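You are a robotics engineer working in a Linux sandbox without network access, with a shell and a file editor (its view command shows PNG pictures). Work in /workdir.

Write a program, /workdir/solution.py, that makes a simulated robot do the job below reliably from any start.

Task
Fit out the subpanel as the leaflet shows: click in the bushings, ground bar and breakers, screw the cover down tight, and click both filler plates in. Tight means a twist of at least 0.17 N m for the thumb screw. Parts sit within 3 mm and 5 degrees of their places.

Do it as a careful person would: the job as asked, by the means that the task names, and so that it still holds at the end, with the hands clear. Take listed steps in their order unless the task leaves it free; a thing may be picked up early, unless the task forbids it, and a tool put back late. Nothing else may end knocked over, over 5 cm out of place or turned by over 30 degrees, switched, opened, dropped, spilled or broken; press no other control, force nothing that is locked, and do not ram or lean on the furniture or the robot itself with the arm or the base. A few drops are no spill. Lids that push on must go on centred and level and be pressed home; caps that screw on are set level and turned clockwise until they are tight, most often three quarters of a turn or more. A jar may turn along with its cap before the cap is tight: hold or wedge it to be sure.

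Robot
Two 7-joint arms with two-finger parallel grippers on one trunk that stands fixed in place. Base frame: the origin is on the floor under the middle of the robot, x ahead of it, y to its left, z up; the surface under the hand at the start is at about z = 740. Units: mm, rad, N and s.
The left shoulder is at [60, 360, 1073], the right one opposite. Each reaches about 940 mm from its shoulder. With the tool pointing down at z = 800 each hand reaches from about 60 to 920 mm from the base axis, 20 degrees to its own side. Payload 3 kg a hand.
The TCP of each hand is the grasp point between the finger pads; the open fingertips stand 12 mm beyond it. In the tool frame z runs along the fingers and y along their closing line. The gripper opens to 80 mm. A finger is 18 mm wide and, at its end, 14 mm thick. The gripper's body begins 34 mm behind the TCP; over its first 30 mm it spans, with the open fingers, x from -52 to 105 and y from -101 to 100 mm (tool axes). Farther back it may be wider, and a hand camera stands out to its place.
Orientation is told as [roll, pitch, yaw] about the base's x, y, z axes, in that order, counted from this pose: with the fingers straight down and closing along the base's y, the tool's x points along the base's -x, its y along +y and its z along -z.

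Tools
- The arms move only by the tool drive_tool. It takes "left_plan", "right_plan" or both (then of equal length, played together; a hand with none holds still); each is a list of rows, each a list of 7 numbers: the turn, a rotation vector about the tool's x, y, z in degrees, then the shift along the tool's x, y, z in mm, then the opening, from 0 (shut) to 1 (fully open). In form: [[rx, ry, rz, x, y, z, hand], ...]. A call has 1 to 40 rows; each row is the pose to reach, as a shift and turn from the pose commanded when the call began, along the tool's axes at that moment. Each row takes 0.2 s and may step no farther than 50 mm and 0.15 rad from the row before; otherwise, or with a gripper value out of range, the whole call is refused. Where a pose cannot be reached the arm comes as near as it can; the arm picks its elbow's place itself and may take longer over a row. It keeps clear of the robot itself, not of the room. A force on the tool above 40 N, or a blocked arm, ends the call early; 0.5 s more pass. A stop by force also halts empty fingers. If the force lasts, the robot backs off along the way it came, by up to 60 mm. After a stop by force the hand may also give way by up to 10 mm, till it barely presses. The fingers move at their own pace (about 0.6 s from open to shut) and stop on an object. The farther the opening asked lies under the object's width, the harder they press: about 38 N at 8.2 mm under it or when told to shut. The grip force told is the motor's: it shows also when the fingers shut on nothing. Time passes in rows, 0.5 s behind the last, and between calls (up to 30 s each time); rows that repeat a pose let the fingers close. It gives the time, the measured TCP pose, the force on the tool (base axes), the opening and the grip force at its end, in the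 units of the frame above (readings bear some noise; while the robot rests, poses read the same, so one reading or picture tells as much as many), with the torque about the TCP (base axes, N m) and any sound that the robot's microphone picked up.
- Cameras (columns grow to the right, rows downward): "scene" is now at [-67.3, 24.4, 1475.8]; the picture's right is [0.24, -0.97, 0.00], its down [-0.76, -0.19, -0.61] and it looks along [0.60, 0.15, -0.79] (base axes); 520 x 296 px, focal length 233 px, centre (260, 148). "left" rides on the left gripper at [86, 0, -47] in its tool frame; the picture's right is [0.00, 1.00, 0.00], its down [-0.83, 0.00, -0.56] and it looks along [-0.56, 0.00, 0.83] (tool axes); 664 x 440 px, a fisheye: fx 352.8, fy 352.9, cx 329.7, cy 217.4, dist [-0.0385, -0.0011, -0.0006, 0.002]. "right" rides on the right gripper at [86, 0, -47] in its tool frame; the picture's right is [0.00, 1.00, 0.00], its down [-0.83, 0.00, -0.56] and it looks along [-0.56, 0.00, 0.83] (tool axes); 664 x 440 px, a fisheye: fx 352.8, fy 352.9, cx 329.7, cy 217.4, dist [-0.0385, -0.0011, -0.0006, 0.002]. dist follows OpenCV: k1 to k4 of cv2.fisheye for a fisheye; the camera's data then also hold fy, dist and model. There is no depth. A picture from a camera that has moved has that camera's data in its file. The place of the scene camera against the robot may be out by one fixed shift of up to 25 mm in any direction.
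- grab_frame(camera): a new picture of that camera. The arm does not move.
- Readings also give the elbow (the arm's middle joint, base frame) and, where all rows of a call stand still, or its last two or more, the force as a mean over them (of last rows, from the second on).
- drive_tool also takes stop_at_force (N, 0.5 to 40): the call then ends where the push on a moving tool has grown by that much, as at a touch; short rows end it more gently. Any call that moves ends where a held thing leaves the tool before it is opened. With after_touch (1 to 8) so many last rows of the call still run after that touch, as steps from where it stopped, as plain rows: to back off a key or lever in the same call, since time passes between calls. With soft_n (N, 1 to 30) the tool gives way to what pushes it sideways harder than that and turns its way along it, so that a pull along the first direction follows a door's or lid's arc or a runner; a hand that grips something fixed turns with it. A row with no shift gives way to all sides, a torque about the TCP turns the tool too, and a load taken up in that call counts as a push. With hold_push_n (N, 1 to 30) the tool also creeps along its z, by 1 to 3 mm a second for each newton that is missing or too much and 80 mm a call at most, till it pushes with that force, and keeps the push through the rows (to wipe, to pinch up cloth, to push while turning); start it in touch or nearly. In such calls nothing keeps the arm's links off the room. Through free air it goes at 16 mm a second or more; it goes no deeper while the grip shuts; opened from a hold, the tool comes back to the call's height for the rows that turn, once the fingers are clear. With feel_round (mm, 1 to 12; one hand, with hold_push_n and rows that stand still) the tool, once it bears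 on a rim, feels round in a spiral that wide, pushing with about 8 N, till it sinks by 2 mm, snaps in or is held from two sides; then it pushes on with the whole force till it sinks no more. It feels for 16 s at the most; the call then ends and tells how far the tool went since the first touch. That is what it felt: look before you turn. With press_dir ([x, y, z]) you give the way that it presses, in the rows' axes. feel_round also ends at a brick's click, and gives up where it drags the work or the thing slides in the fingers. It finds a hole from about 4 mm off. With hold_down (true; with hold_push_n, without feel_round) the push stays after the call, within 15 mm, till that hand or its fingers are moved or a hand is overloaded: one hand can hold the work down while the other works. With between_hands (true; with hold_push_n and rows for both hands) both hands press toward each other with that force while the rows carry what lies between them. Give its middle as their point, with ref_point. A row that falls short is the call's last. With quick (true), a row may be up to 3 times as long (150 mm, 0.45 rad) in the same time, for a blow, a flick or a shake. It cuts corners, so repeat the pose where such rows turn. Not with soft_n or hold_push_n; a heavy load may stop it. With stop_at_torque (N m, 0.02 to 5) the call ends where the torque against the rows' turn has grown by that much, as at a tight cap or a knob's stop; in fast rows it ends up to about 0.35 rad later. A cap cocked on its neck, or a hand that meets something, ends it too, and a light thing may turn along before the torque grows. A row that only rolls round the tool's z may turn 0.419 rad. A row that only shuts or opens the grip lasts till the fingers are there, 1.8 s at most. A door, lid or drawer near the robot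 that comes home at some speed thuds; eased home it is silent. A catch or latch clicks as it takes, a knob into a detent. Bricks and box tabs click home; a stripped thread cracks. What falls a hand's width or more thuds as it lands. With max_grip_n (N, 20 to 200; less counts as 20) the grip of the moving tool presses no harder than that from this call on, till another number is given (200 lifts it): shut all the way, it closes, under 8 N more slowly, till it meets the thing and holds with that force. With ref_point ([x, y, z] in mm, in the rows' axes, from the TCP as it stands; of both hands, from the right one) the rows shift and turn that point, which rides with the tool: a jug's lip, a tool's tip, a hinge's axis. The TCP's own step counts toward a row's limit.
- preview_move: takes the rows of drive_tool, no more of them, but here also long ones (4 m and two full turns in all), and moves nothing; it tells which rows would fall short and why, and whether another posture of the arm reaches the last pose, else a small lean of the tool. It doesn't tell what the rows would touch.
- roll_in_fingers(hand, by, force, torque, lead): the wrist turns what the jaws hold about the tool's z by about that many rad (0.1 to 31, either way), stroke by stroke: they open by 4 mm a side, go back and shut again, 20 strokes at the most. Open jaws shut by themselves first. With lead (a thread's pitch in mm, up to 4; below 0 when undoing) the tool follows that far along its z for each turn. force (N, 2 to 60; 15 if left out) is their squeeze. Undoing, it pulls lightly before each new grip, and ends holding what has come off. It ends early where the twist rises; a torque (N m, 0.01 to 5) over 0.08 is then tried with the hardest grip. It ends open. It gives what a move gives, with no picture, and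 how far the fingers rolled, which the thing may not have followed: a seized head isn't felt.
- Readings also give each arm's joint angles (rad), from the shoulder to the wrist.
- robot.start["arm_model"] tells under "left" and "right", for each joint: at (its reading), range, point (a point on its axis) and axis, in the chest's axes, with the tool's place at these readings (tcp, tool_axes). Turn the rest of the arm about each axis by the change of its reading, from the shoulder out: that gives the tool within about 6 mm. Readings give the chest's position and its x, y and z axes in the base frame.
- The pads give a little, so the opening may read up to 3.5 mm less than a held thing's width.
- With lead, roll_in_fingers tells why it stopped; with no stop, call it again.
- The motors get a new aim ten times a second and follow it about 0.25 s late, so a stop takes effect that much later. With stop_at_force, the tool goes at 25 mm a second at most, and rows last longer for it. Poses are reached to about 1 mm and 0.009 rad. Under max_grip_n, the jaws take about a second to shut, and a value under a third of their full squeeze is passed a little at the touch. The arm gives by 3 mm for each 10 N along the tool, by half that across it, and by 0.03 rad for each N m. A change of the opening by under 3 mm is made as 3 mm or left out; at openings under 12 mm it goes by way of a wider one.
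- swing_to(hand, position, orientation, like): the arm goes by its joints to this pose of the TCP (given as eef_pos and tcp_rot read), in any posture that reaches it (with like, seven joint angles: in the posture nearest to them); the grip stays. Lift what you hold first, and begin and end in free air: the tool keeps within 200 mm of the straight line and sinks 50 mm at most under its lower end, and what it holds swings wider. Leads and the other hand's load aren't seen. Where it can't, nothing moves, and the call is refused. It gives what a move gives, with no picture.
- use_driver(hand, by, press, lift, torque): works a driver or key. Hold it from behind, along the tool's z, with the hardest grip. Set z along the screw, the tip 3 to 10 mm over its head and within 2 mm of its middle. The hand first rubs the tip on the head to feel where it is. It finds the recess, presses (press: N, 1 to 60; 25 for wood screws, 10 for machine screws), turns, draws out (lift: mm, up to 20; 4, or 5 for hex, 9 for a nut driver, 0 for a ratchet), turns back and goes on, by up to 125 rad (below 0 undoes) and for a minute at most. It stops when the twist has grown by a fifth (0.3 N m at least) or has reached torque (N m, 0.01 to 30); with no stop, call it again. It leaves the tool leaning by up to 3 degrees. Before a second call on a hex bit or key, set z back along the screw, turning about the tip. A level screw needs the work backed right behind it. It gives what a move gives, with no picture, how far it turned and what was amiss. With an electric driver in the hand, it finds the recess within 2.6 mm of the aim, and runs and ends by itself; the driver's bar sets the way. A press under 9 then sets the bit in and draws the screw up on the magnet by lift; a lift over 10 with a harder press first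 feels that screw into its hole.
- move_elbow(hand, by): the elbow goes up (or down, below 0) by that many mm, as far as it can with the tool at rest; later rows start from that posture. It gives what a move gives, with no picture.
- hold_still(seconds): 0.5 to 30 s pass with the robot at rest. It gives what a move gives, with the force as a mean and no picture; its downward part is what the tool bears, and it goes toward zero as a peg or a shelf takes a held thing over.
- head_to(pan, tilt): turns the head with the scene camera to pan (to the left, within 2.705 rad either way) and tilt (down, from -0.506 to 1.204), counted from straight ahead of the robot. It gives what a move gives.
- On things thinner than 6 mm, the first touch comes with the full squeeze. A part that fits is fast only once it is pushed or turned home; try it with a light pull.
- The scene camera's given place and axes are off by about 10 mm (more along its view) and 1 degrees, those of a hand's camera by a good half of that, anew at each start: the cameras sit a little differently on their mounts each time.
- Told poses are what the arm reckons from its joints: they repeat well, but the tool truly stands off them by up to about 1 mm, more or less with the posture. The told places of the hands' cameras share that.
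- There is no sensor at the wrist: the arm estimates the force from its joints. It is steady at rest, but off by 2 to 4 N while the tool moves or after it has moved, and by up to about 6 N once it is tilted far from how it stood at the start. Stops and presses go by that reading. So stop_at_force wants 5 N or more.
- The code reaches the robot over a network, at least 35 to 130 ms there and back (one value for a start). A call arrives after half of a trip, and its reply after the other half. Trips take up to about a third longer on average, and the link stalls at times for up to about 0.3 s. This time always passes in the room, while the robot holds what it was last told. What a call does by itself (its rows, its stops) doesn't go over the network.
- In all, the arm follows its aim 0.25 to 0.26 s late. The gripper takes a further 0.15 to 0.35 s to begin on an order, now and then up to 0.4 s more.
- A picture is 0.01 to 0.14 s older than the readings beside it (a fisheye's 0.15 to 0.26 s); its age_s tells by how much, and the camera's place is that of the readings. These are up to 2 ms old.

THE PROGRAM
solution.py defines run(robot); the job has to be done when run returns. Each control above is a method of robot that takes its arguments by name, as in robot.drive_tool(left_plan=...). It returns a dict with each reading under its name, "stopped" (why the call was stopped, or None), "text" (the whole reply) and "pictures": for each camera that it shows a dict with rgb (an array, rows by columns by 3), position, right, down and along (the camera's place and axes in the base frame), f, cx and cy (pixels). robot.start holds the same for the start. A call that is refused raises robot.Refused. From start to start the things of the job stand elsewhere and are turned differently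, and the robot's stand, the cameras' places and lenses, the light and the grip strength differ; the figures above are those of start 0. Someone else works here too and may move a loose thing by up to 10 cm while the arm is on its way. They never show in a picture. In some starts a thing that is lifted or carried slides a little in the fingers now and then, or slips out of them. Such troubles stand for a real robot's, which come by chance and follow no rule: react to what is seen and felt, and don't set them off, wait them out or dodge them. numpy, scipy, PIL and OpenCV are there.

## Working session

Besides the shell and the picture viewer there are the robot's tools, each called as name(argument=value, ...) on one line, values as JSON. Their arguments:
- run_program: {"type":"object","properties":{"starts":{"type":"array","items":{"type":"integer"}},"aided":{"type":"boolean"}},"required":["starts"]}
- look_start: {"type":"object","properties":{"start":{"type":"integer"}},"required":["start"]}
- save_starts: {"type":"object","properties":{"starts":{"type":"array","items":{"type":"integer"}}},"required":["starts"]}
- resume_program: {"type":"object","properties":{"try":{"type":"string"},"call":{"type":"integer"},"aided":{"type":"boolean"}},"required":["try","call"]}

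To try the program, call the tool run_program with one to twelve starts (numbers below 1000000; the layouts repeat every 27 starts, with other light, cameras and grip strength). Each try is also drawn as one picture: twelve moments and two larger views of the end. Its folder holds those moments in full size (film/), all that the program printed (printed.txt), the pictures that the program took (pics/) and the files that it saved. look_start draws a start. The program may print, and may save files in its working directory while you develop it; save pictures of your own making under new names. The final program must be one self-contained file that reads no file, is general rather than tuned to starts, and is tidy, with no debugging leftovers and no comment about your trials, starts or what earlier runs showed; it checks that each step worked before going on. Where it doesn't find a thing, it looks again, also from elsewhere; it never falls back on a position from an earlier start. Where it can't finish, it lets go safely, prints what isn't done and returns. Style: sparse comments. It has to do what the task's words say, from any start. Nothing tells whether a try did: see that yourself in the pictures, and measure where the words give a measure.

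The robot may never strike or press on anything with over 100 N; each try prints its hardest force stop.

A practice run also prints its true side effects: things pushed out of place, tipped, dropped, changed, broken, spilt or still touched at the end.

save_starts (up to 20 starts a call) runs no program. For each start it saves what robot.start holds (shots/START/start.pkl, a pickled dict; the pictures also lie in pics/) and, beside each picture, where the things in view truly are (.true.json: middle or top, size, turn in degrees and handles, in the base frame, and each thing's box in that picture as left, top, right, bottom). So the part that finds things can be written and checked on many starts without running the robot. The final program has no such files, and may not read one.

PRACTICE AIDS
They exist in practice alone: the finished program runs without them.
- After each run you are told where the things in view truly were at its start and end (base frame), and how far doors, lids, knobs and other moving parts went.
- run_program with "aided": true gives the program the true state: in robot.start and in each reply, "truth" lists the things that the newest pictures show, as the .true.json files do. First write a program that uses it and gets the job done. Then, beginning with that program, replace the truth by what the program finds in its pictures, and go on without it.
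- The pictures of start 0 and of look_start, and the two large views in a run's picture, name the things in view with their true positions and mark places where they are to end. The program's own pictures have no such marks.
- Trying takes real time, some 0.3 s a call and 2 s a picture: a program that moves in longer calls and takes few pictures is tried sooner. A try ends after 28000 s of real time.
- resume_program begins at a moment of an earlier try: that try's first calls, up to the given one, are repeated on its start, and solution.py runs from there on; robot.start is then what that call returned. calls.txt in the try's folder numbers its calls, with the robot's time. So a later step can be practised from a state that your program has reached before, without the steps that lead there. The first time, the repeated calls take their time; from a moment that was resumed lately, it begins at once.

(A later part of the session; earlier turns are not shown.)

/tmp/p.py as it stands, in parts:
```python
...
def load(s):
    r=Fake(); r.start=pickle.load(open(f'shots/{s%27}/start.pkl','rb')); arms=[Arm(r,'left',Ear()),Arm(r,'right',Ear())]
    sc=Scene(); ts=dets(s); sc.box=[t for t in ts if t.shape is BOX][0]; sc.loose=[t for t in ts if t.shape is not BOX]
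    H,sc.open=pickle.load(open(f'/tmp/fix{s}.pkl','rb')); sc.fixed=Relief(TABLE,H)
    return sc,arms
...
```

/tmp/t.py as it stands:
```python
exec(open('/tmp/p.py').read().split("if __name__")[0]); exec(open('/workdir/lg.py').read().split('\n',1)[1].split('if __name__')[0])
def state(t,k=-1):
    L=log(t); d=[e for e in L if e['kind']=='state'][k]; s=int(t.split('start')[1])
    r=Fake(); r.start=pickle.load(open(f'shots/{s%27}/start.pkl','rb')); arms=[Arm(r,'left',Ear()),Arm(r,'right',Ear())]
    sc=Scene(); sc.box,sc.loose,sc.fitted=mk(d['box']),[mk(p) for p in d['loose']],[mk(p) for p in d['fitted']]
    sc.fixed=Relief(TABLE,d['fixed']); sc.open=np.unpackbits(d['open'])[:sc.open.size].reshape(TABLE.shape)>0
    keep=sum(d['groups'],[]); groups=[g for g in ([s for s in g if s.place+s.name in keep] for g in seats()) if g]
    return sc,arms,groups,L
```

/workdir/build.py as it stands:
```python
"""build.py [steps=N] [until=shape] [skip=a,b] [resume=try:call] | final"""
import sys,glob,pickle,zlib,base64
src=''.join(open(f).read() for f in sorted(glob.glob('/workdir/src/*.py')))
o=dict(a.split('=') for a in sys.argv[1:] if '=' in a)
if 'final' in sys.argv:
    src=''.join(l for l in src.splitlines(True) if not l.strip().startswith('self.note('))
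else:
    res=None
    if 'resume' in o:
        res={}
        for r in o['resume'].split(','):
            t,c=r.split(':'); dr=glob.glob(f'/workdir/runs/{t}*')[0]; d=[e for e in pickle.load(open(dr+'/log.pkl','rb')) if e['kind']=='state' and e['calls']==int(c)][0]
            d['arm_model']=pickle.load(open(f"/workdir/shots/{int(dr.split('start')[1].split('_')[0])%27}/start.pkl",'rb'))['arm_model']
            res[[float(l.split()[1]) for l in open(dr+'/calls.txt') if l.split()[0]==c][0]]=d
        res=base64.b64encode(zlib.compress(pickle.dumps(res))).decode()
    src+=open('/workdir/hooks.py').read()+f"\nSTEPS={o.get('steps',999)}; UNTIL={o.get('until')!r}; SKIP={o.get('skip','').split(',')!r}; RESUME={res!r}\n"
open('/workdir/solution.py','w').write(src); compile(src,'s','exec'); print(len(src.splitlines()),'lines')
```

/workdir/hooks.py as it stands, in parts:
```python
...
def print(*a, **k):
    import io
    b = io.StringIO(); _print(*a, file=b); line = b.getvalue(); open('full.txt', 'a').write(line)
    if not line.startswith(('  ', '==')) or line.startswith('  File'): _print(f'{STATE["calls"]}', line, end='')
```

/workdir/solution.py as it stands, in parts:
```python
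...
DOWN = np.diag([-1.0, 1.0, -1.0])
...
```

run_program(starts=[176,177,178,179,180,181])

```text
start 176: the program ran to its end; ended at 3498 s after 1626 calls; force stops 0; side effects: none; picture: runs/053_start176/film.png
truly, at the start (base frame, mm): panel cover middle [712.0, 410.0, 759.0], turned -95.0 degrees; cable bushing middle [913.0, -227.0, 751.0], turned -68.0 degrees; cable bushing middle [623.0, -495.0, 751.0], turned 71.0 degrees; cable bushing middle [877.0, -416.0, 751.0], turned 59.0 degrees; cable bushing middle [502.0, -452.0, 751.0], turned -162.0 degrees; ground bar middle [436.0, 269.0, 745.0], turned 55.0 degrees; fifty amp breaker middle [638.0, -195.0, 759.0], turned 120.0 degrees; thirty amp breaker middle [357.0, -102.0, 759.0], turned 0.0 degrees; twenty amp breaker middle [624.0, -354.0, 749.0], turned -141.0 degrees; ground fault breaker middle [732.0, 155.0, 749.0], turned 29.0 degrees; fifteen amp breaker middle [483.0, -373.0, 749.0], turned 102.0 degrees; twenty amp breaker middle [460.0, -219.0, 749.0], turned 90.0 degrees; ground fault breaker middle [767.0, -261.0, 749.0], turned -157.0 degrees; fifteen amp breaker middle [756.0, -39.0, 749.0], turned -139.0 degrees; thumb screw middle [861.0, -264.0, 755.0], turned 149.0 degrees; thumb screw middle [731.0, -387.0, 755.0], turned 107.0 degrees
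truly, at the end (base frame, mm): panel cover middle [590.0, 30.0, 820.0], turned -90.0 degrees; fifty amp breaker middle [590.0, 125.0, 799.0], turned -90.0 degrees; thirty amp breaker middle [590.0, 88.0, 799.0], turned -90.0 degrees; twenty amp breaker middle [590.0, 59.0, 799.0], turned -90.0 degrees; ground fault breaker middle [590.0, 40.0, 799.0], turned -90.0 degrees; fifteen amp breaker middle [590.0, 21.0, 799.0], turned -90.0 degrees; twenty amp breaker middle [590.0, 1.0, 799.0], turned -90.0 degrees; ground fault breaker middle [590.0, -17.0, 799.0], turned -90.0 degrees; fifteen amp breaker middle [590.0, -36.0, 799.0], turned -90.0 degrees; thumb screw middle [673.0, -113.0, 813.0], turned -76.0 degrees; thumb screw middle [507.0, 173.0, 813.0], turned -119.0 degrees; thumb screw middle [673.0, 173.0, 813.0], turned 23.0 degrees; thumb screw middle [507.0, -113.0, 813.0], turned 146.0 degrees; filler plate middle [591.0, -75.0, 816.0], turned 90.0 degrees; filler plate middle [591.0, -56.0, 816.0], turned -90.0 degrees
the bushing is not where it was
the thumb screw slipped out of the right hand
the ground bar slipped out of the right hand
the red breaker slipped out of the right hand
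the yellow breaker slipped out of the right hand
the blue breaker slipped out of the right hand
the red breaker slipped out of the left hand
the red breaker does not go into slot 8

start 177: the program ran to its end; ended at 3559 s after 1548 calls; force stops 1, the hardest at 41 N; side effects: none; picture: runs/053_start177/film.png
truly, at the start (base frame, mm): panel cover middle [620.0, 460.0, 759.0], turned 109.0 degrees; cable bushing middle [785.0, -225.0, 751.0], turned -10.0 degrees; cable bushing middle [873.0, -211.0, 751.0], turned -48.0 degrees; cable bushing middle [663.0, -105.0, 751.0], turned -110.0 degrees; cable bushing middle [788.0, -58.0, 751.0], turned 140.0 degrees; ground bar middle [727.0, 121.0, 745.0], turned -59.0 degrees; fifty amp breaker middle [738.0, -148.0, 759.0], turned -165.0 degrees; thirty amp breaker middle [444.0, -180.0, 759.0], turned -57.0 degrees; twenty amp breaker middle [635.0, -196.0, 749.0], turned 32.0 degrees; ground fault breaker middle [819.0, -428.0, 749.0], turned 108.0 degrees; fifteen amp breaker middle [558.0, -345.0, 749.0], turned 89.0 degrees; twenty amp breaker middle [723.0, -308.0, 749.0], turned -60.0 degrees; ground fault breaker middle [403.0, -381.0, 749.0], turned 24.0 degrees; fifteen amp breaker middle [310.0, -245.0, 749.0], turned 86.0 degrees; thumb screw middle [636.0, -402.0, 755.0], turned -97.0 degrees; thumb screw middle [461.0, -307.0, 755.0], turned 109.0 degrees
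truly, at the end (base frame, mm): panel cover middle [589.0, 81.0, 820.0], turned -90.0 degrees; fifty amp breaker middle [590.0, 175.0, 799.0], turned -90.0 degrees; thirty amp breaker middle [590.0, 138.0, 799.0], turned -90.0 degrees; twenty amp breaker middle [590.0, 51.0, 799.0], turned -90.0 degrees; ground fault breaker middle [590.0, 90.0, 799.0], turned -90.0 degrees; fifteen amp breaker middle [590.0, 70.0, 799.0], turned -90.0 degrees; twenty amp breaker middle [590.0, 109.0, 799.0], turned -90.0 degrees; ground fault breaker middle [590.0, 33.0, 799.0], turned -90.0 degrees; fifteen amp breaker middle [590.0, 14.0, 799.0], turned -90.0 degrees; thumb screw middle [507.0, -63.0, 813.0], turned 100.0 degrees; thumb screw middle [507.0, 223.0, 813.0], turned -167.0 degrees; thumb screw middle [673.0, -63.0, 813.0], turned -127.0 degrees; thumb screw middle [673.0, 223.0, 813.0], turned 157.0 degrees; filler plate middle [589.0, -5.0, 816.0], turned -90.0 degrees; filler plate middle [589.0, -24.0, 816.0], turned 90.0 degrees
the orange double breaker slipped out of the right hand
the red breaker slipped out of the left hand
the yellow breaker slipped out of the right hand
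the red breaker slipped out of the left hand
the yellow breaker slipped out of the right hand
the thumb screw slipped out of the right hand
the thumb screw slipped out of the right hand
the thumb screw is not fast in corner 3
the thumb screw is not fast in corner 3

start 178: the program ran to its end; ended at 2584 s after 1097 calls; force stops 1, the hardest at 40 N; side effects: none; picture: runs/053_start178/film.png
truly, at the start (base frame, mm): panel cover middle [597.0, 442.0, 759.0], turned 73.0 degrees; cable bushing middle [700.0, -367.0, 751.0], turned -21.0 degrees; cable bushing middle [770.0, -246.0, 751.0], turned -53.0 degrees; cable bushing middle [799.0, -96.0, 751.0], turned 42.0 degrees; cable bushing middle [748.0, -308.0, 751.0], turned -20.0 degrees; ground bar middle [722.0, 163.0, 745.0], turned -112.0 degrees; fifty amp breaker middle [421.0, -457.0, 759.0], turned 83.0 degrees; thirty amp breaker middle [535.0, -195.0, 773.0], turned -93.0 degrees; twenty amp breaker middle [641.0, -220.0, 749.0], turned -161.0 degrees; ground fault breaker middle [433.0, -117.0, 749.0], turned 140.0 degrees; fifteen amp breaker middle [737.0, -474.0, 749.0], turned -115.0 degrees; twenty amp breaker middle [893.0, -269.0, 749.0], turned -168.0 degrees; ground fault breaker middle [367.0, -332.0, 749.0], turned 179.0 degrees; fifteen amp breaker middle [309.0, -122.0, 749.0], turned -146.0 degrees; thumb screw middle [560.0, -421.0, 755.0], turned -139.0 degrees; thumb screw middle [620.0, -348.0, 755.0], turned 10.0 degrees
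truly, at the end (base frame, mm): panel cover middle [589.0, 29.0, 820.0], turned -90.0 degrees; fifty amp breaker middle [590.0, 125.0, 799.0], turned -90.0 degrees; thirty amp breaker middle [590.0, 87.0, 799.0], turned -90.0 degrees; twenty amp breaker middle [590.0, 2.0, 799.0], turned -90.0 degrees; ground fault breaker middle [590.0, -17.0, 799.0], turned -90.0 degrees; fifteen amp breaker middle [590.0, -36.0, 799.0], turned -90.0 degrees; twenty amp breaker middle [590.0, 58.0, 799.0], turned -90.0 degrees; ground fault breaker middle [590.0, 40.0, 799.0], turned -90.0 degrees; fifteen amp breaker middle [590.0, 20.0, 799.0], turned -90.0 degrees; thumb screw middle [507.0, -113.0, 813.0], turned -5.0 degrees; thumb screw middle [507.0, 173.0, 813.0], turned 0.0 degrees; thumb screw middle [673.0, 173.0, 813.0], turned -169.0 degrees; thumb screw middle [673.0, -113.0, 813.0], turned 17.0 degrees; filler plate middle [589.0, -56.0, 816.0], turned -90.0 degrees; filler plate middle [589.0, -75.0, 816.0], turned 90.0 degrees
the right hand met something on its way to the yellow breaker

start 179: the program ran to its end; ended at 2554 s after 1127 calls; force stops 0; side effects: none; picture: runs/053_start179/film.png
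truly, at the start (base frame, mm): panel cover middle [522.0, 422.0, 759.0], turned 153.0 degrees; cable bushing middle [815.0, -335.0, 751.0], turned 98.0 degrees; cable bushing middle [378.0, -146.0, 751.0], turned -54.0 degrees; cable bushing middle [774.0, -178.0, 751.0], turned -131.0 degrees; ground bar middle [792.0, 244.0, 745.0], turned 131.0 degrees; fifty amp breaker middle [659.0, -312.0, 773.0], turned -86.0 degrees; thirty amp breaker middle [463.0, -117.0, 759.0], turned 86.0 degrees; twenty amp breaker middle [712.0, -441.0, 749.0], turned -63.0 degrees; ground fault breaker middle [620.0, -125.0, 750.0], turned -71.0 degrees; fifteen amp breaker middle [548.0, -300.0, 749.0], turned -15.0 degrees; twenty amp breaker middle [366.0, -271.0, 749.0], turned 105.0 degrees; ground fault breaker middle [542.0, -221.0, 773.0], turned -87.0 degrees; fifteen amp breaker middle [664.0, -213.0, 749.0], turned 139.0 degrees; thumb screw middle [801.0, -94.0, 755.0], turned 52.0 degrees; thumb screw middle [859.0, -215.0, 755.0], turned -35.0 degrees; thumb screw middle [705.0, -69.0, 755.0], turned 34.0 degrees
truly, at the end (base frame, mm): panel cover middle [590.0, 80.0, 820.0], turned -90.0 degrees; fifty amp breaker middle [590.0, 175.0, 799.0], turned -90.0 degrees; thirty amp breaker middle [590.0, 137.0, 799.0], turned -90.0 degrees; twenty amp breaker middle [590.0, 52.0, 799.0], turned -90.0 degrees; ground fault breaker middle [590.0, 32.0, 799.0], turned -90.0 degrees; fifteen amp breaker middle [590.0, 70.0, 799.0], turned -90.0 degrees; twenty amp breaker middle [590.0, 109.0, 799.0], turned -90.0 degrees; ground fault breaker middle [590.0, 89.0, 799.0], turned -90.0 degrees; fifteen amp breaker middle [590.0, 13.0, 799.0], turned -90.0 degrees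; thumb screw middle [673.0, -63.0, 813.0], turned 31.0 degrees; thumb screw middle [507.0, -63.0, 813.0], turned -93.0 degrees; thumb screw middle [673.0, 223.0, 813.0], turned 148.0 degrees; thumb screw middle [507.0, 223.0, 813.0], turned 61.0 degrees; filler plate middle [590.0, -5.0, 816.0], turned 90.0 degrees; filler plate middle [590.0, -24.0, 816.0], turned 90.0 degrees
the bushing is not where it was
the thumb screw does not go into corner 1

start 180: the program ran to its end; ended at 3042 s after 1375 calls; force stops 0; side effects: none; picture: runs/053_start180/film.png
truly, at the start (base frame, mm): panel cover middle [593.0, 373.0, 759.0], turned -10.0 degrees; cable bushing middle [768.0, -120.0, 751.0], turned -84.0 degrees; cable bushing middle [428.0, -337.0, 751.0], turned 127.0 degrees; cable bushing middle [860.0, -419.0, 751.0], turned -131.0 degrees; cable bushing middle [631.0, -198.0, 751.0], turned 154.0 degrees; ground bar middle [775.0, 140.0, 745.0], turned -77.0 degrees; fifty amp breaker middle [672.0, -372.0, 759.0], turned -74.0 degrees; thirty amp breaker middle [505.0, -193.0, 759.0], turned 103.0 degrees; twenty amp breaker middle [672.0, -275.0, 749.0], turned 21.0 degrees; ground fault breaker middle [771.0, -278.0, 749.0], turned 115.0 degrees; fifteen amp breaker middle [540.0, -289.0, 749.0], turned 132.0 degrees; twenty amp breaker middle [339.0, -340.0, 749.0], turned -175.0 degrees; ground fault breaker middle [591.0, -498.0, 749.0], turned 6.0 degrees; fifteen amp breaker middle [437.0, -477.0, 749.0], turned -149.0 degrees; thumb screw middle [723.0, 137.0, 755.0], turned -15.0 degrees; thumb screw middle [710.0, -88.0, 755.0], turned 127.0 degrees
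truly, at the end (base frame, mm): panel cover middle [591.0, 30.0, 820.0], turned -90.0 degrees; fifty amp breaker middle [590.0, 125.0, 799.0], turned -90.0 degrees; thirty amp breaker middle [590.0, 88.0, 799.0], turned -90.0 degrees; twenty amp breaker middle [590.0, 2.0, 799.0], turned -90.0 degrees; ground fault breaker middle [590.0, -17.0, 799.0], turned -90.0 degrees; fifteen amp breaker middle [590.0, -36.0, 799.0], turned -90.0 degrees; twenty amp breaker middle [590.0, 59.0, 799.0], turned -90.0 degrees; ground fault breaker middle [590.0, 40.0, 799.0], turned -90.0 degrees; fifteen amp breaker middle [590.0, 21.0, 799.0], turned -90.0 degrees; thumb screw middle [507.0, -113.0, 813.0], turned 38.0 degrees; thumb screw middle [673.0, -113.0, 813.0], turned -126.0 degrees; thumb screw middle [673.0, 173.0, 813.0], turned -65.0 degrees; thumb screw middle [507.0, 173.0, 813.0], turned 51.0 degrees; filler plate middle [591.0, -55.0, 816.0], turned 90.0 degrees; filler plate middle [591.0, -74.0, 816.0], turned -89.0 degrees
the red breaker slipped out of the right hand
the red breaker slipped out of the right hand
the yellow breaker slipped out of the left hand

start 181: the program ran to its end; ended at 3849 s after 2037 calls; force stops 1, the hardest at 40 N; side effects: lc screw1 on the floor; picture: runs/053_start181/film.png
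truly, at the start (base frame, mm): panel cover middle [565.0, 431.0, 759.0], turned 138.0 degrees; cable bushing middle [502.0, -221.0, 751.0], turned 55.0 degrees; cable bushing middle [820.0, -293.0, 751.0], turned 79.0 degrees; cable bushing middle [933.0, -247.0, 751.0], turned 172.0 degrees; cable bushing middle [713.0, -431.0, 751.0], turned -130.0 degrees; ground bar middle [793.0, 236.0, 748.0], turned -80.0 degrees; fifty amp breaker middle [607.0, -356.0, 759.0], turned 36.0 degrees; thirty amp breaker middle [433.0, -130.0, 759.0], turned 170.0 degrees; twenty amp breaker middle [587.0, -510.0, 749.0], turned 13.0 degrees; ground fault breaker middle [668.0, -203.0, 749.0], turned -71.0 degrees; fifteen amp breaker middle [726.0, -503.0, 749.0], turned 110.0 degrees; twenty amp breaker middle [490.0, -336.0, 749.0], turned -170.0 degrees; ground fault breaker middle [778.0, -168.0, 749.0], turned 114.0 degrees; fifteen amp breaker middle [711.0, -267.0, 749.0], turned 109.0 degrees; thumb screw middle [906.0, -342.0, 755.0], turned -11.0 degrees; thumb screw middle [615.0, -143.0, 755.0], turned 23.0 degrees
truly, at the end (base frame, mm): panel cover middle [640.0, 30.0, 820.0], turned -90.0 degrees; fifty amp breaker middle [640.0, 125.0, 799.0], turned -90.0 degrees; thirty amp breaker middle [640.0, 87.0, 799.0], turned -90.0 degrees; twenty amp breaker middle [640.0, 59.0, 799.0], turned -90.0 degrees; ground fault breaker middle [640.0, -17.0, 799.0], turned -90.0 degrees; fifteen amp breaker middle [640.0, -36.0, 799.0], turned -90.0 degrees; twenty amp breaker middle [640.0, 1.0, 799.0], turned -90.0 degrees; ground fault breaker middle [640.0, 40.0, 799.0], turned -90.0 degrees; fifteen amp breaker middle [640.0, 20.0, 799.0], turned -90.0 degrees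; thumb screw middle [723.0, -113.0, 813.0], turned -87.0 degrees; thumb screw middle [-32.0, -567.0, 13.0], turned 147.0 degrees; thumb screw middle [557.0, 173.0, 813.0], turned 76.0 degrees; thumb screw middle [557.0, -113.0, 813.0], turned 25.0 degrees; filler plate middle [842.0, -87.0, 751.0], turned -40.0 degrees
the right hand did not get hold of the bushing
the green double breaker slipped out of the right hand
the green double breaker is not where it was
the blue breaker slipped out of the right hand
the yellow breaker slipped out of the left hand
the cover slipped out of the left hand
the thumb screw is not fast in corner 2
the thumb screw is not fast in corner 2
not done: thumb screw in corner 1
not done: filler plate in slot 11
not done: filler plate in slot 12
```

```bash
cd /workdir; ls runs/053_start181 runs/053_start181/film; ls runs/053_start181/pics | wc -l; cat runs/053_start181/printed.txt | tail -15; grep -n "roll_in" runs/053_start181/calls.txt | cut -c1-200; cat /tmp/a4.py | head -30; cat /tmp/rp.py | head -40
```

```text
runs/053_start181:
calls.txt
film
film.png
pics
printed.txt
solution.py

runs/053_start181/film:
00_0s.png
01_88s.png
02_148s.png
03_338s.png
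04_660s.png
05_1014s.png
06_1253s.png
07_1715s.png
08_2400s.png
09_3133s.png
10_3473s.png
11_3849s.png
734
the right hand did not get hold of the bushing
the green double breaker slipped out of the right hand
the green double breaker is not where it was
the blue breaker slipped out of the right hand
the yellow breaker slipped out of the left hand
the cover slipped out of the left hand
the thumb screw is not fast in corner 2
the thumb screw is not fast in corner 2
not done: thumb screw in corner 1
not done: filler plate in slot 11
not done: filler plate in slot 12
1016:1016 1830.8 s roll_in_fingers
1017:1017 1894.0 s roll_in_fingers
1018:1018 1928.0 s roll_in_fingers
1056:1056 2057.1 s roll_in_fingers
1057:1057 2119.7 s roll_in_fingers
1058:1058 2143.9 s roll_in_fingers
1094:1094 2199.6 s roll_in_fingers
1106:1106 2271.6 s roll_in_fingers
1422:1422 2826.2 s roll_in_fingers
1423:1423 2889.3 s roll_in_fingers
1424:1424 2915.0 s roll_in_fingers
exec(open('/tmp/t.py').read())
import json
run=sys.argv[1]; a,b=map(int,sys.argv[2:4])
d=f'/workdir/runs/{run}/pics/'
names=sorted((os.path.basename(f)[:-4] for f in glob.glob(d+'*.png')),key=lambda n:int(n.split('_')[0]))[3:]
calls=[l.split() for l in open(d+'../calls.txt')]; k=0; out=[]
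for c in calls:
    if c[3]=='grab_frame':
        j=json.load(open(d+names[k]+'.json')); e,al=np.array(j['position']),np.array(j['along']); p=e+al*(740-e[2])/al[2]
        s=f' [{c[0]}:{names[k].split("_")[0]}{names[k].split("_")[1][0].upper()} {p[0]:.0f},{p[1]:.0f}] '; k+=1
    else: s={'sw':'S','dr':'d','ho':'h','ro':'R'}[c[3][:2]]
    if a<=int(c[0])<=b: out.append(s)
import re
print(re.sub(r'\]\s+Sh \[','] [',''.join(out)))
exec(open('/tmp/t.py').read())
import json
class Replay:
    """Rebuilds the scene of a final-build run from its saved pictures."""
    def __init__(self, run):
        self.dir=f'/workdir/runs/{run}/pics/'; s=int(run.split('start')[1])
        self.names=sorted((os.path.basename(f)[:-4] for f in glob.glob(self.dir+'*.png')),key=lambda n:int(n.split('_')[0]))[3:]
        r=Fake(); r.start=pickle.load(open(f'/workdir/shots/{s%27}/start.pkl','rb')); self.arms={sd:Arm(r,sd,Ear()) for sd in ('left','right')}
        cache=f'/tmp/rp_{run}.pkl'
        first=[]; 
        for sd in ('left','right'):
            mine=[]
            for n in self.names[len(first):]:
                if not n.endswith(sd) or len(mine)>=len(CALIBRATION[sd]+OVERVIEW[sd]): break
                mine.append(n)
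            first+=mine
        self.first=first; self.sc=Scene()
        if os.path.exists(cache):
            d=pickle.load(open(cache,'rb'))
            for sd in self.arms: self.arms[sd].mount,self.arms[sd].gains=d[sd]
            self.sc.box,self.sc.loose=mk(d['box']),[mk(p) for p in d['loose']]; self.sc.fixed=Relief(TABLE,d['fixed']); self.sc.open=d['open']
        else:
            views=[]
            for sd,arm in self.arms.items():
                mine=[self.view(n) for n in first if n.endswith(sd)]; arm.calibrate(mine); views+=mine
            self.sc.find_large(views); self.sc.find_parts(views)
            pk=lambda t:(t.shape.name,t.T,t.colour,t.share)
            pickle.dump(dict(box=pk(self.sc.box),loose=[pk(t) for t in self.sc.loose],fixed=self.sc.fixed.heights,open=self.sc.open,**{sd:(a.mount,a.gains) for sd,a in self.arms.items()}),open(cache,'wb'))
    def view(self,name,gap=80):
        if isinstance(name,int): name=[n for n in self.names if int(n.split('_')[0])==name][0]
        arm=self.arms[name.split('_')[1]]
        j=json.load(open(self.dir+name+'.json')); j['rgb']=cv2.imread(self.dir+name+'.png')[...,::-1].copy()
        T=pose(Rotation.from_matrix(np.c_[j['right'],j['down'],j['along']]).as_matrix(),j['position'])
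        return View(j,T@inv(CAMERA),gap,arm.mount,arm.gains)
def show(sc): 
    for t in sc.loose: print('  ',t.name,t.middle.round(1),t.T[:3,2].round(2),round(t.share,2))
    print('lacking',sc.lacking())
```

View /workdir/runs/053_start181/film.png

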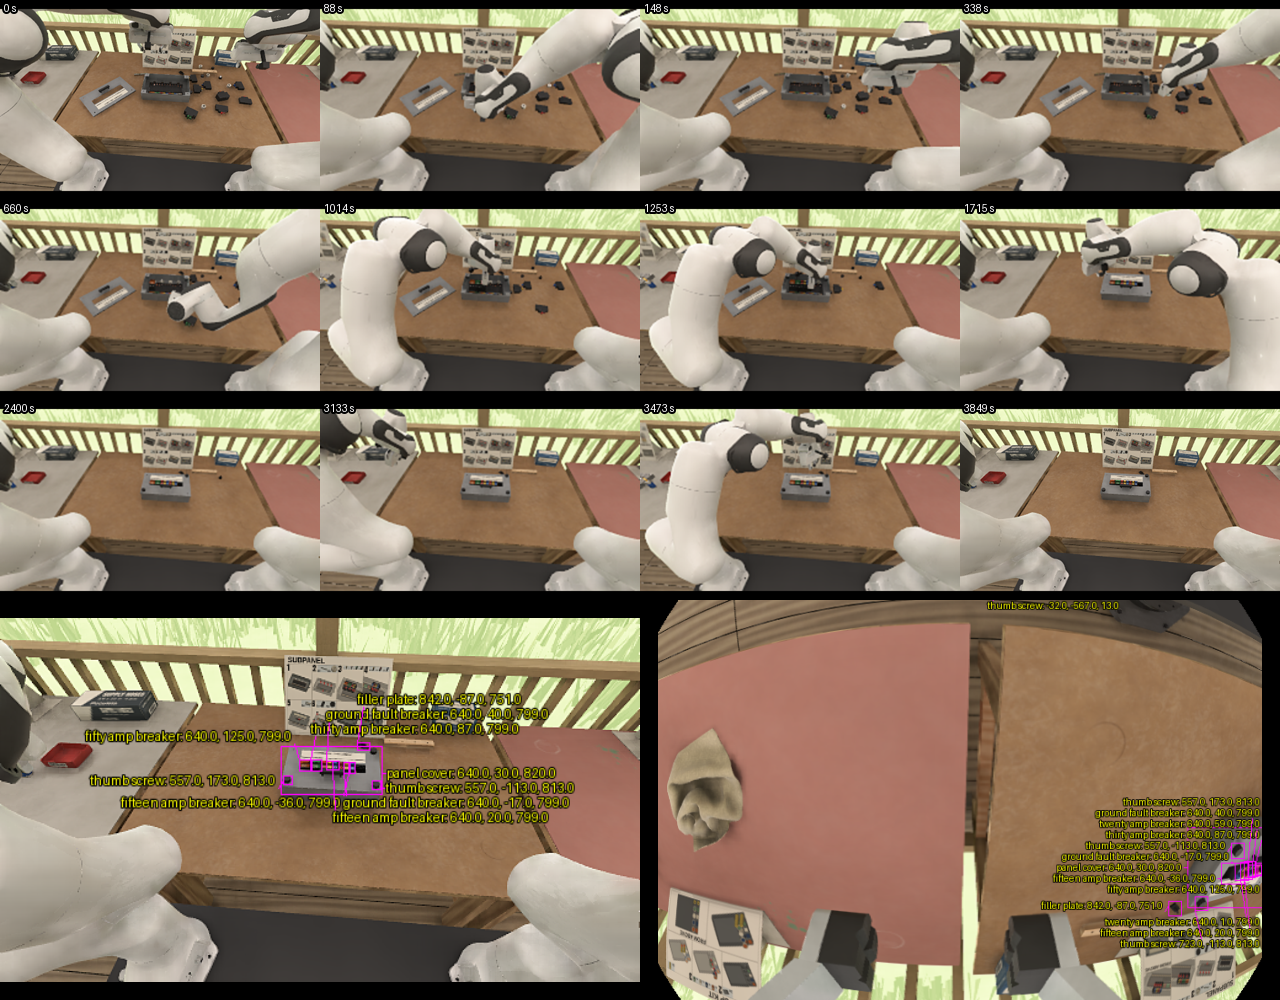

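```bash
cd /workdir; export OMP_NUM_THREADS=1; python build.py >/dev/null; sed -n 1056,1130p runs/053_start181/calls.txt | awk '{printf "%s:%s:%s ", $1,$2,substr($4,1,5)}'; echo; python /tmp/a4.py 053_start181 980 1440; echo; grep -n roll_in runs/053_start177/calls.txt; cat /tmp/scr.py | head -20; ls exps
```

```text
1056:2057.1:roll_ 1057:2119.7:roll_ 1058:2143.9:roll_ 1059:2145.0:drive 1060:2149.8:drive 1061:2150.7:drive 1062:2152.3:drive 1063:2153.4:drive 1064:2157.0:swing 1065:2158.3:drive 1066:2159.3:hold_ 1067:2159.4:grab_ 1068:2160.4:drive 1069:2164.4:drive 1070:2165.5:drive 1071:2166.9:drive 1072:2168.4:drive 1073:2172.8:drive 1074:2173.8:drive 1075:2175.0:swing 1076:2176.0:drive 1077:2179.0:drive 1078:2179.7:drive 1079:2180.5:drive 1080:2181.2:drive 1081:2183.8:drive 1082:2184.5:drive 1083:2185.3:drive 1084:2186.7:drive 1085:2188.5:drive 1086:2190.0:drive 1087:2190.8:drive 1088:2192.7:swing 1089:2194.0:drive 1090:2194.8:drive 1091:2195.7:drive 1092:2196.5:drive 1093:2198.0:drive 1094:2199.6:roll_ 1095:2200.3:drive 1096:2204.3:drive 1097:2205.4:drive 1098:2207.0:drive 1099:2207.9:drive 1100:2208.9:swing 1101:2210.3:drive 1102:2211.0:drive 1103:2211.8:drive 1104:2212.5:drive 1105:2213.9:drive 1106:2271.6:roll_ 1107:2272.3:drive 1108:2275.9:drive 1109:2277.1:drive 1110:2278.6:drive 1111:2279.6:drive 1112:2282.8:swing 1113:2283.8:hold_ 1114:2283.8:grab_ 1115:2286.0:swing 1116:2287.1:hold_ 1117:2287.1:grab_ 1118:2289.2:swing 1119:2290.3:hold_ 1120:2290.3:grab_ 1121:2291.7:swing 1122:2292.8:hold_ 1123:2292.8:grab_ 1124:2295.1:swing 1125:2296.1:hold_ 1126:2296.2:grab_ 1127:2298.9:swing 1128:2301.0:swing 1129:2303.8:swing 1130:2305.8:swing 
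dddddddSddddddddddddddddddddddSdddddRRRdddddSdh [1027:1091R 1014,-339] ddddddSdSdddddddddddddSdddddRRRdddddSdh [1067:1132R 614,-136] dddddddSddddddddddddSdddddRdddddSdddddRdddddSh [1114:1181R 557,-113] [1117:1184R 556,-113] [1120:1187R 555,-114] [1123:1190R 555,-114] [1126:1193R 555,-114] SSSSh [1132:1199L 569,71] [1135:1202L 744,79] [1138:1205L 819,298] [1141:1208L 728,518] [1144:1211L 601,388] [1147:1214L 600,559] [1150:1217L 451,557] [1153:1220L 484,319] SSSh [1158:1225R 435,-19] [1161:1228R 569,-40] [1164:1231R 753,-88] [1167:1234R 885,-280] [1170:1237R 757,-499] [1173:1240R 598,-359] [1176:1243R 599,-458] [1179:1246R 485,-321] [1182:1249R 442,-518] SSSh [1187:1255L 156,448] [1190:1258L 220,444] [1193:1261L 159,444] [1196:1264L 189,393] [1199:1267L 221,443] [1202:1270L 167,419] [1205:1273L 222,388] [1208:1276L 222,388] [1211:1279L 169,357] [1214:1282L 221,388] SSSSh [1220:1288R 161,-126] [1223:1291R 211,-96] [1226:1294R 212,-96] [1229:1297R 213,-96] [1232:1300R 184,-148] SSSSh [1238:1306L 639,29] [1241:1309L 639,28] [1244:1312L 640,27] [1247:1315L 639,29] [1250:1318L 640,29] [1253:1321L 569,69] [1256:1324L 742,79] [1259:1327L 820,299] [1262:1330L 729,520] [1265:1333L 601,388] [1268:1336L 601,560] [1271:1339L 450,558] [1274:1342L 484,318] SSSh [1279:1348R 435,-19] [1282:1351R 569,-40] [1285:1354R 753,-90] [1288:1357R 886,-278] [1291:1360R 758,-500] [1294:1363R 599,-358] [1297:1366R 599,-458] [1300:1369R 484,-318] [1303:1372R 442,-517] SSh [1307:1376L 221,445] SSh [1311:1380L 220,445] [1314:1383L 188,391] [1317:1386L 160,445] [1320:1389L 220,446] [1323:1392L 222,389] [1326:1395L 167,354] [1329:1398L 158,391] [1332:1401L 224,390] [1335:1404L 223,388] SSSSSh [1342:1411R 209,-96] [1345:1414R 211,-97] [1348:1417R 158,-126] [1351:1420R 181,-150] [1354:1423R 209,-96] SSSSh [1360:1429L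 640,29] [1363:1433L 641,28] [1366:1436L 641,29] [1369:1439L 639,30] [1372:1442L 640,28] SSSSdh [1379:1449R 772,-368] dddddddSdddSSddddddSdddSddddddddddddSdddddRRRdddddSh [1432:1503L 570,69] [1435:1506L 742,79] [1438:1509L 819,298] Sh

1217:1217 2278.8 s roll_in_fingers
1218:1218 2342.5 s roll_in_fingers
1219:1219 2378.9 s roll_in_fingers
1256:1256 2504.6 s roll_in_fingers
1257:1257 2568.7 s roll_in_fingers
1258:1258 2594.1 s roll_in_fingers
1294:1294 2719.1 s roll_in_fingers
1295:1295 2782.7 s roll_in_fingers
1296:1296 2807.5 s roll_in_fingers
1352:1352 2977.7 s roll_in_fingers
1353:1353 3040.2 s roll_in_fingers
1354:1354 3058.5 s roll_in_fingers
1366:1366 3077.6 s roll_in_fingers
1439:1439 3265.2 s roll_in_fingers
1440:1440 3328.8 s roll_in_fingers
1441:1441 3352.4 s roll_in_fingers
import glob,re,collections
rows=[]
for d in sorted(glob.glob('runs/0[2-9]*')):
    try: L=open(d+'/full.txt').read().splitlines()
    except: continue
    for i,l in enumerate(L):
        m=re.match(r'\s+install\s+(\w+) \[(.*)\] tilt (\d+) w 24 corner (\d)',l)
        if m:
            hs=[];res=None
            pk=[x for x in L[max(0,i-12):i] if re.match(r'\s+pick thumb',x)]
            for l2 in L[i+1:i+40]:
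                if l2.startswith('=='): break
                m2=re.search(r'\] (feel|round) (-?[\d.]+) \[(.*?)\]',l2)
                if m2: hs.append((m2.group(1)[0],float(m2.group(2)),m2.group(3)))
                if 'roll_in_fingers stopped' in l2 and res is None: res=l2.split('stopped:')[1][:30]
                if 'does not go' in l2 or 'slipped' in l2: res=res or l2[:50]
            rows.append((int(m.group(3)),d[5:],m.group(1),m.group(2),m.group(4),[(a,b) for a,b,c in hs],res,pk[-1][18:] if pk else ''))
c=collections.Counter((r[0],'twist' in (r[6] or '')) for r in rows)
print(sorted(c.items()))
for r in sorted(rows,key=lambda r:r[0]):
cov.py
cov2.py
cover.py
drops.py
pop.py
pop2.py
stress.py
swing.py
tol.py
```

```bash
cd /workdir; python - <<'E'
import cv2,numpy as np
d='runs/053_start181/pics/'
ims=[cv2.resize(cv2.imread(d+f'{n}_right.png'),(498,330)) for n in (1132,1181,1187,1193)]
cv2.imwrite('/tmp/a.png',np.vstack([np.hstack(ims[:2]),np.hstack(ims[2:])]))
E
```

```text
(no output)
```

View /tmp/a.png

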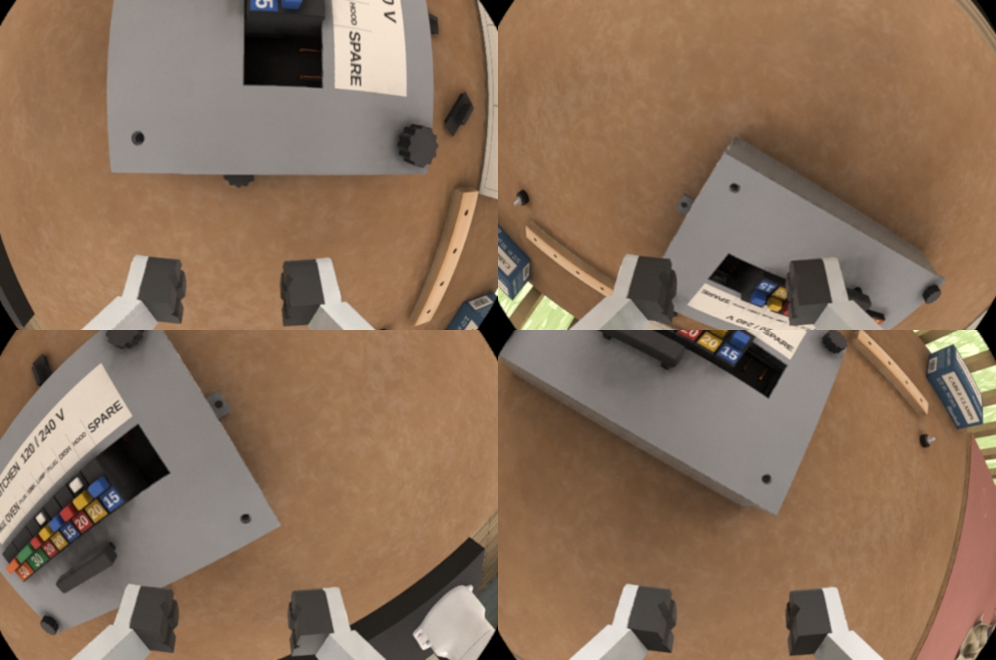

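```bash
cd /workdir; python build.py final >/dev/null; cat >> solution.py <<'E'

import pickle
def run(robot):
    np.set_printoptions(precision=1, suppress=True)
    robot.start.setdefault('arm_model', pickle.load(open('/workdir/shots/19/start.pkl', 'rb'))['arm_model']) if False else None
    def say(tag, r):
        print(tag, r.get('time'), r['right_eef_pos'], np.degrees(r['right_tcp_rot']), 'gap', r['right_finger_gap'], 'F', r['right_wrist_force'], r.get('stopped'), [l for l in r['text'].splitlines() if 'heard' in l])
    def truth(tag):
        for cam in ('right', 'scene'):
            r = robot.grab_frame(camera=cam)
            print('   ', tag, cam, [(t['centre'], t['tilt']) for t in r.get('truth', []) if 'screw' in t['name']])
    say('start', robot.start); truth('start')
    R = Rotation.from_euler('xyz', robot.start['right_tcp_rot']).as_matrix() @ DOWN
    up = R.T @ Z
    say('open', robot.drive_tool(right_plan=[[0, 0, 0, 0, 0, 0, 30 / 80]])); truth('open')
    for k in range(3):
        say('up', robot.drive_tool(right_plan=[[0, 0, 0, *(up * 5 * (j + 1)).tolist(), 30 / 80] for j in range(2)], stop_at_force=12)); truth('up')
    say('up', robot.drive_tool(right_plan=[[0, 0, 0, *(up * 20 * (j + 1)).tolist(), 30 / 80] for j in range(4)])); truth('up')
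E
```

```text
(no output)
```

resume_program(try="053_start181", call=1083, aided=true)

```text
start 181: the program ran to its end; ended at 2192 s after 17 calls; force stops 1, the hardest at 40 N; side effects: none; picture: runs/054_start181/film.png
truly, at the start (base frame, mm): panel cover middle [565.0, 431.0, 759.0], turned 138.0 degrees; cable bushing middle [502.0, -221.0, 751.0], turned 55.0 degrees; cable bushing middle [820.0, -293.0, 751.0], turned 79.0 degrees; cable bushing middle [933.0, -247.0, 751.0], turned 172.0 degrees; cable bushing middle [713.0, -431.0, 751.0], turned -130.0 degrees; ground bar middle [793.0, 236.0, 748.0], turned -80.0 degrees; fifty amp breaker middle [607.0, -356.0, 759.0], turned 36.0 degrees; thirty amp breaker middle [433.0, -130.0, 759.0], turned 170.0 degrees; twenty amp breaker middle [587.0, -510.0, 749.0], turned 13.0 degrees; ground fault breaker middle [668.0, -203.0, 749.0], turned -71.0 degrees; fifteen amp breaker middle [726.0, -503.0, 749.0], turned 110.0 degrees; twenty amp breaker middle [490.0, -336.0, 749.0], turned -170.0 degrees; ground fault breaker middle [778.0, -168.0, 749.0], turned 114.0 degrees; fifteen amp breaker middle [711.0, -267.0, 749.0], turned 109.0 degrees; thumb screw middle [906.0, -342.0, 755.0], turned -11.0 degrees; thumb screw middle [615.0, -143.0, 755.0], turned 23.0 degrees
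truly, at the end (base frame, mm): panel cover middle [640.0, 30.0, 820.0], turned -90.0 degrees; cable bushing middle [711.0, 60.0, 756.0], turned 13.0 degrees; cable bushing middle [711.0, 0.0, 756.0], turned -73.0 degrees; cable bushing middle [711.0, 120.0, 756.0], turned 77.0 degrees; cable bushing middle [711.0, -60.0, 756.0], turned 99.0 degrees; ground bar middle [565.0, 30.0, 759.0], turned -90.0 degrees; fifty amp breaker middle [640.0, 125.0, 799.0], turned -90.0 degrees; thirty amp breaker middle [640.0, 87.0, 799.0], turned -90.0 degrees; twenty amp breaker middle [640.0, 59.0, 799.0], turned -90.0 degrees; ground fault breaker middle [640.0, -17.0, 799.0], turned -90.0 degrees; fifteen amp breaker middle [640.0, -36.0, 799.0], turned -90.0 degrees; twenty amp breaker middle [640.0, 1.0, 799.0], turned -90.0 degrees; ground fault breaker middle [640.0, 40.0, 799.0], turned -90.0 degrees; fifteen amp breaker middle [640.0, 20.0, 799.0], turned -90.0 degrees; thumb screw middle [723.0, -113.0, 813.0], turned -87.0 degrees; thumb screw middle [564.0, -109.0, 820.0], turned 126.0 degrees
start 2185.3 [564.5, -110.2, 835.3] [-0.2 22.4 30. ] gap 23.2 F [-4.1, -3.6, 1.7] None []
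    start right [([723.0, -113.0, 813.0], 0), ([565.0, -111.0, 821.0], 60)]
    start scene [([723.0, -113.0, 813.0], 0), ([565.0, -111.0, 821.0], 60)]
open 2186.8 [564.7, -110.3, 834.3] [ 0.3 22.1 30.2] gap 30.2 F [-1.6, -2.6, -2.6] None []
    open right [([723.0, -113.0, 813.0], 0), ([564.0, -109.0, 820.0], 62)]
    open scene [([723.0, -113.0, 813.0], 0), ([564.0, -109.0, 820.0], 62)]
up 2187.9 [563.7, -110.3, 844.1] [ 0.3 22.1 30.2] gap 30.2 F [-1.2, -2.9, -2.3] None []
    up right [([723.0, -113.0, 813.0], 0), ([564.0, -109.0, 820.0], 62)]
    up scene [([723.0, -113.0, 813.0], 0), ([564.0, -109.0, 820.0], 62)]
up 2189.0 [564.1, -110.1, 854.2] [ 0.3 22.1 30.2] gap 30.2 F [-2.1, -1.4, -3.1] None []
    up right [([723.0, -113.0, 813.0], 0), ([564.0, -109.0, 820.0], 62)]
    up scene [([723.0, -113.0, 813.0], 0), ([564.0, -109.0, 820.0], 62)]
up 2190.0 [564.0, -110.0, 863.8] [ 0.3 22.1 30.2] gap 30.2 F [-1.2, -0.5, -3.0] None []
    up right [([723.0, -113.0, 813.0], 0), ([564.0, -109.0, 820.0], 62)]
    up scene [([723.0, -113.0, 813.0], 0), ([564.0, -109.0, 820.0], 62)]
up 2191.5 [564.1, -111.4, 944.1] [ 0.1 22.1 30.1] gap 30.2 F [-2.1, -0.7, -1.9] None []
    up right [([723.0, -113.0, 813.0], 0), ([564.0, -109.0, 820.0], 62)]
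    up scene [([723.0, -113.0, 813.0], 0), ([564.0, -109.0, 820.0], 62)]
```

```bash
cd /workdir; python build.py final >/dev/null; cat >> solution.py <<'E'

def run(robot):
    np.set_printoptions(precision=1, suppress=True)
    def say(tag, r):
        t = [(t['centre'], t['tilt']) for t in robot.grab_frame(camera='right').get('truth', []) if 'screw' in t['name'] and t['centre'][0] < 700 and t['centre'][1] < 0]
        print(tag, r['right_eef_pos'], np.degrees(r['right_tcp_rot']), 'gap', r['right_finger_gap'], 'F', r['right_wrist_force'], t)
    say('start', robot.start)
    R = Rotation.from_euler('xyz', robot.start['right_tcp_rot']).as_matrix() @ DOWN
    up = R.T @ Z
    say('up', robot.drive_tool(right_plan=[[0, 0, 0, *(up * 5 * (j + 1)).tolist(), 0] for j in range(3)]))
    for k in range(5):
        say('up', robot.drive_tool(right_plan=[[0, 0, 0, *(up * 22).tolist(), 0]]))
E
grep -h -c "screw is not fast" runs/0[3-5]*/printed.txt | sort | uniq -c; grep -l "screw is not fast" runs/0[3-5]*/printed.txt; sed -n '/def bears/,/^$/p;/^SCREW = /,/^$/p;/^COVER = /,/^$/p' src/b_models.py | head -50
```

```text
     99 0
      7 2
runs/039_start125/printed.txt
runs/039_start127/printed.txt
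runs/042_start144/printed.txt
runs/045_start152/printed.txt
runs/046_start155/printed.txt
runs/053_start177/printed.txt
runs/053_start181/printed.txt
SCREW = Shape("thumb screw", "dark", [drum(12, (18, 30)), drum(7, (14, 18), "grey", sides=12),
                                      drum(2.5, (0, 14), "grey", sides=8)],
              [turn(X, np.pi), turn(X, 90 * DEG)], 4, 24, [((0, 0, 24), X, 24), ((0, 0, 15), Z, 30)],
              flips=[about((0, 0, 24), turn(Y, np.pi))],
              badge=(np.array([(0, 0, z) for z in (5, 8, 11, 14, 16)]), None, coolness))
FILLER = Shape("filler plate", "dark", [slab(9, 24, (5.5, 7.5)), slab(8.5, 21, (0, 5.5)), slab(2.5, 12, (7.5, 21.5))],
               [turn(Y, 115 * DEG), turn(Y, 85 * DEG), turn(Y, np.pi)], 2, 2,
               [((0, 0, 15), Y, 24), ((0, 0, 15), X, 5), ((0, 0, 5), Y, 48), ((0, 0, 5), X, 18)])
PARTS = [WIDE, NARROW, BAR, BUSHING, SCREW, FILLER]

    def bears(self, other):
        """Whether another thing lies on this one, or in it."""
        if self.shape in (BOX, COVER):
            return np.all(np.abs(apply(inv(self.T), other.middle)[:2]) < (164, 104))
        return self.depth(apply(other.T, other.shape.skin) - 8 * Z).min() < -3
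```

resume_program(try="053_start181", call=1070, aided=true)

```text
start 181: the program ran to its end; ended at 2171 s after 13 calls; force stops 1, the hardest at 40 N; side effects: lc screw1 is still touched; picture: runs/055_start181/film.png
truly, at the start (base frame, mm): panel cover middle [565.0, 431.0, 759.0], turned 138.0 degrees; cable bushing middle [502.0, -221.0, 751.0], turned 55.0 degrees; cable bushing middle [820.0, -293.0, 751.0], turned 79.0 degrees; cable bushing middle [933.0, -247.0, 751.0], turned 172.0 degrees; cable bushing middle [713.0, -431.0, 751.0], turned -130.0 degrees; ground bar middle [793.0, 236.0, 748.0], turned -80.0 degrees; fifty amp breaker middle [607.0, -356.0, 759.0], turned 36.0 degrees; thirty amp breaker middle [433.0, -130.0, 759.0], turned 170.0 degrees; twenty amp breaker middle [587.0, -510.0, 749.0], turned 13.0 degrees; ground fault breaker middle [668.0, -203.0, 749.0], turned -71.0 degrees; fifteen amp breaker middle [726.0, -503.0, 749.0], turned 110.0 degrees; twenty amp breaker middle [490.0, -336.0, 749.0], turned -170.0 degrees; ground fault breaker middle [778.0, -168.0, 749.0], turned 114.0 degrees; fifteen amp breaker middle [711.0, -267.0, 749.0], turned 109.0 degrees; thumb screw middle [906.0, -342.0, 755.0], turned -11.0 degrees; thumb screw middle [615.0, -143.0, 755.0], turned 23.0 degrees
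truly, at the end (base frame, mm): panel cover middle [640.0, 30.0, 820.0], turned -90.0 degrees; cable bushing middle [711.0, 60.0, 756.0], turned 13.0 degrees; cable bushing middle [711.0, 0.0, 756.0], turned -73.0 degrees; cable bushing middle [711.0, 120.0, 756.0], turned 77.0 degrees; cable bushing middle [711.0, -60.0, 756.0], turned 99.0 degrees; ground bar middle [565.0, 30.0, 759.0], turned -90.0 degrees; fifty amp breaker middle [640.0, 125.0, 799.0], turned -90.0 degrees; thirty amp breaker middle [640.0, 87.0, 799.0], turned -90.0 degrees; twenty amp breaker middle [640.0, 59.0, 799.0], turned -90.0 degrees; ground fault breaker middle [640.0, -17.0, 799.0], turned -90.0 degrees; fifteen amp breaker middle [640.0, -36.0, 799.0], turned -90.0 degrees; twenty amp breaker middle [640.0, 1.0, 799.0], turned -90.0 degrees; ground fault breaker middle [640.0, 40.0, 799.0], turned -90.0 degrees; fifteen amp breaker middle [640.0, 20.0, 799.0], turned -90.0 degrees; thumb screw middle [723.0, -113.0, 813.0], turned -87.0 degrees; thumb screw middle [614.0, -153.0, 882.0], turned 6.0 degrees
start [613.9, -150.8, 769.3] [  0.   22.3 -89.8] gap 23.8 F [-1.9, -1.6, -0.6] []
up [613.9, -151.1, 784.2] [  0.   22.3 -89.8] gap 23.8 F [-1.3, -1.8, -2.6] []
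up [614.1, -152.1, 803.9] [  0.1  22.  -90. ] gap 23.5 F [3.6, -1.6, -7.0] [([614.0, -146.0, 789.0], 15)]
up [614.2, -150.9, 828.0] [  0.   22.2 -89.8] gap 23.5 F [-0.7, -1.5, -1.5] [([614.0, -152.0, 816.0], 61)]
up [613.9, -151.4, 850.3] [  0.   22.3 -89.8] gap 23.2 F [-1.5, 1.1, 0.1] [([614.0, -153.0, 838.0], 61)]
up [613.8, -151.6, 872.0] [  0.   22.2 -89.8] gap 23.2 F [-0.9, -0.5, -1.1] [([614.0, -153.0, 860.0], 61)]
up [613.8, -152.0, 893.8] [ -0.1  22.2 -89.8] gap 23.2 F [-0.1, 1.1, -2.8] [([614.0, -153.0, 882.0], 61)]
```

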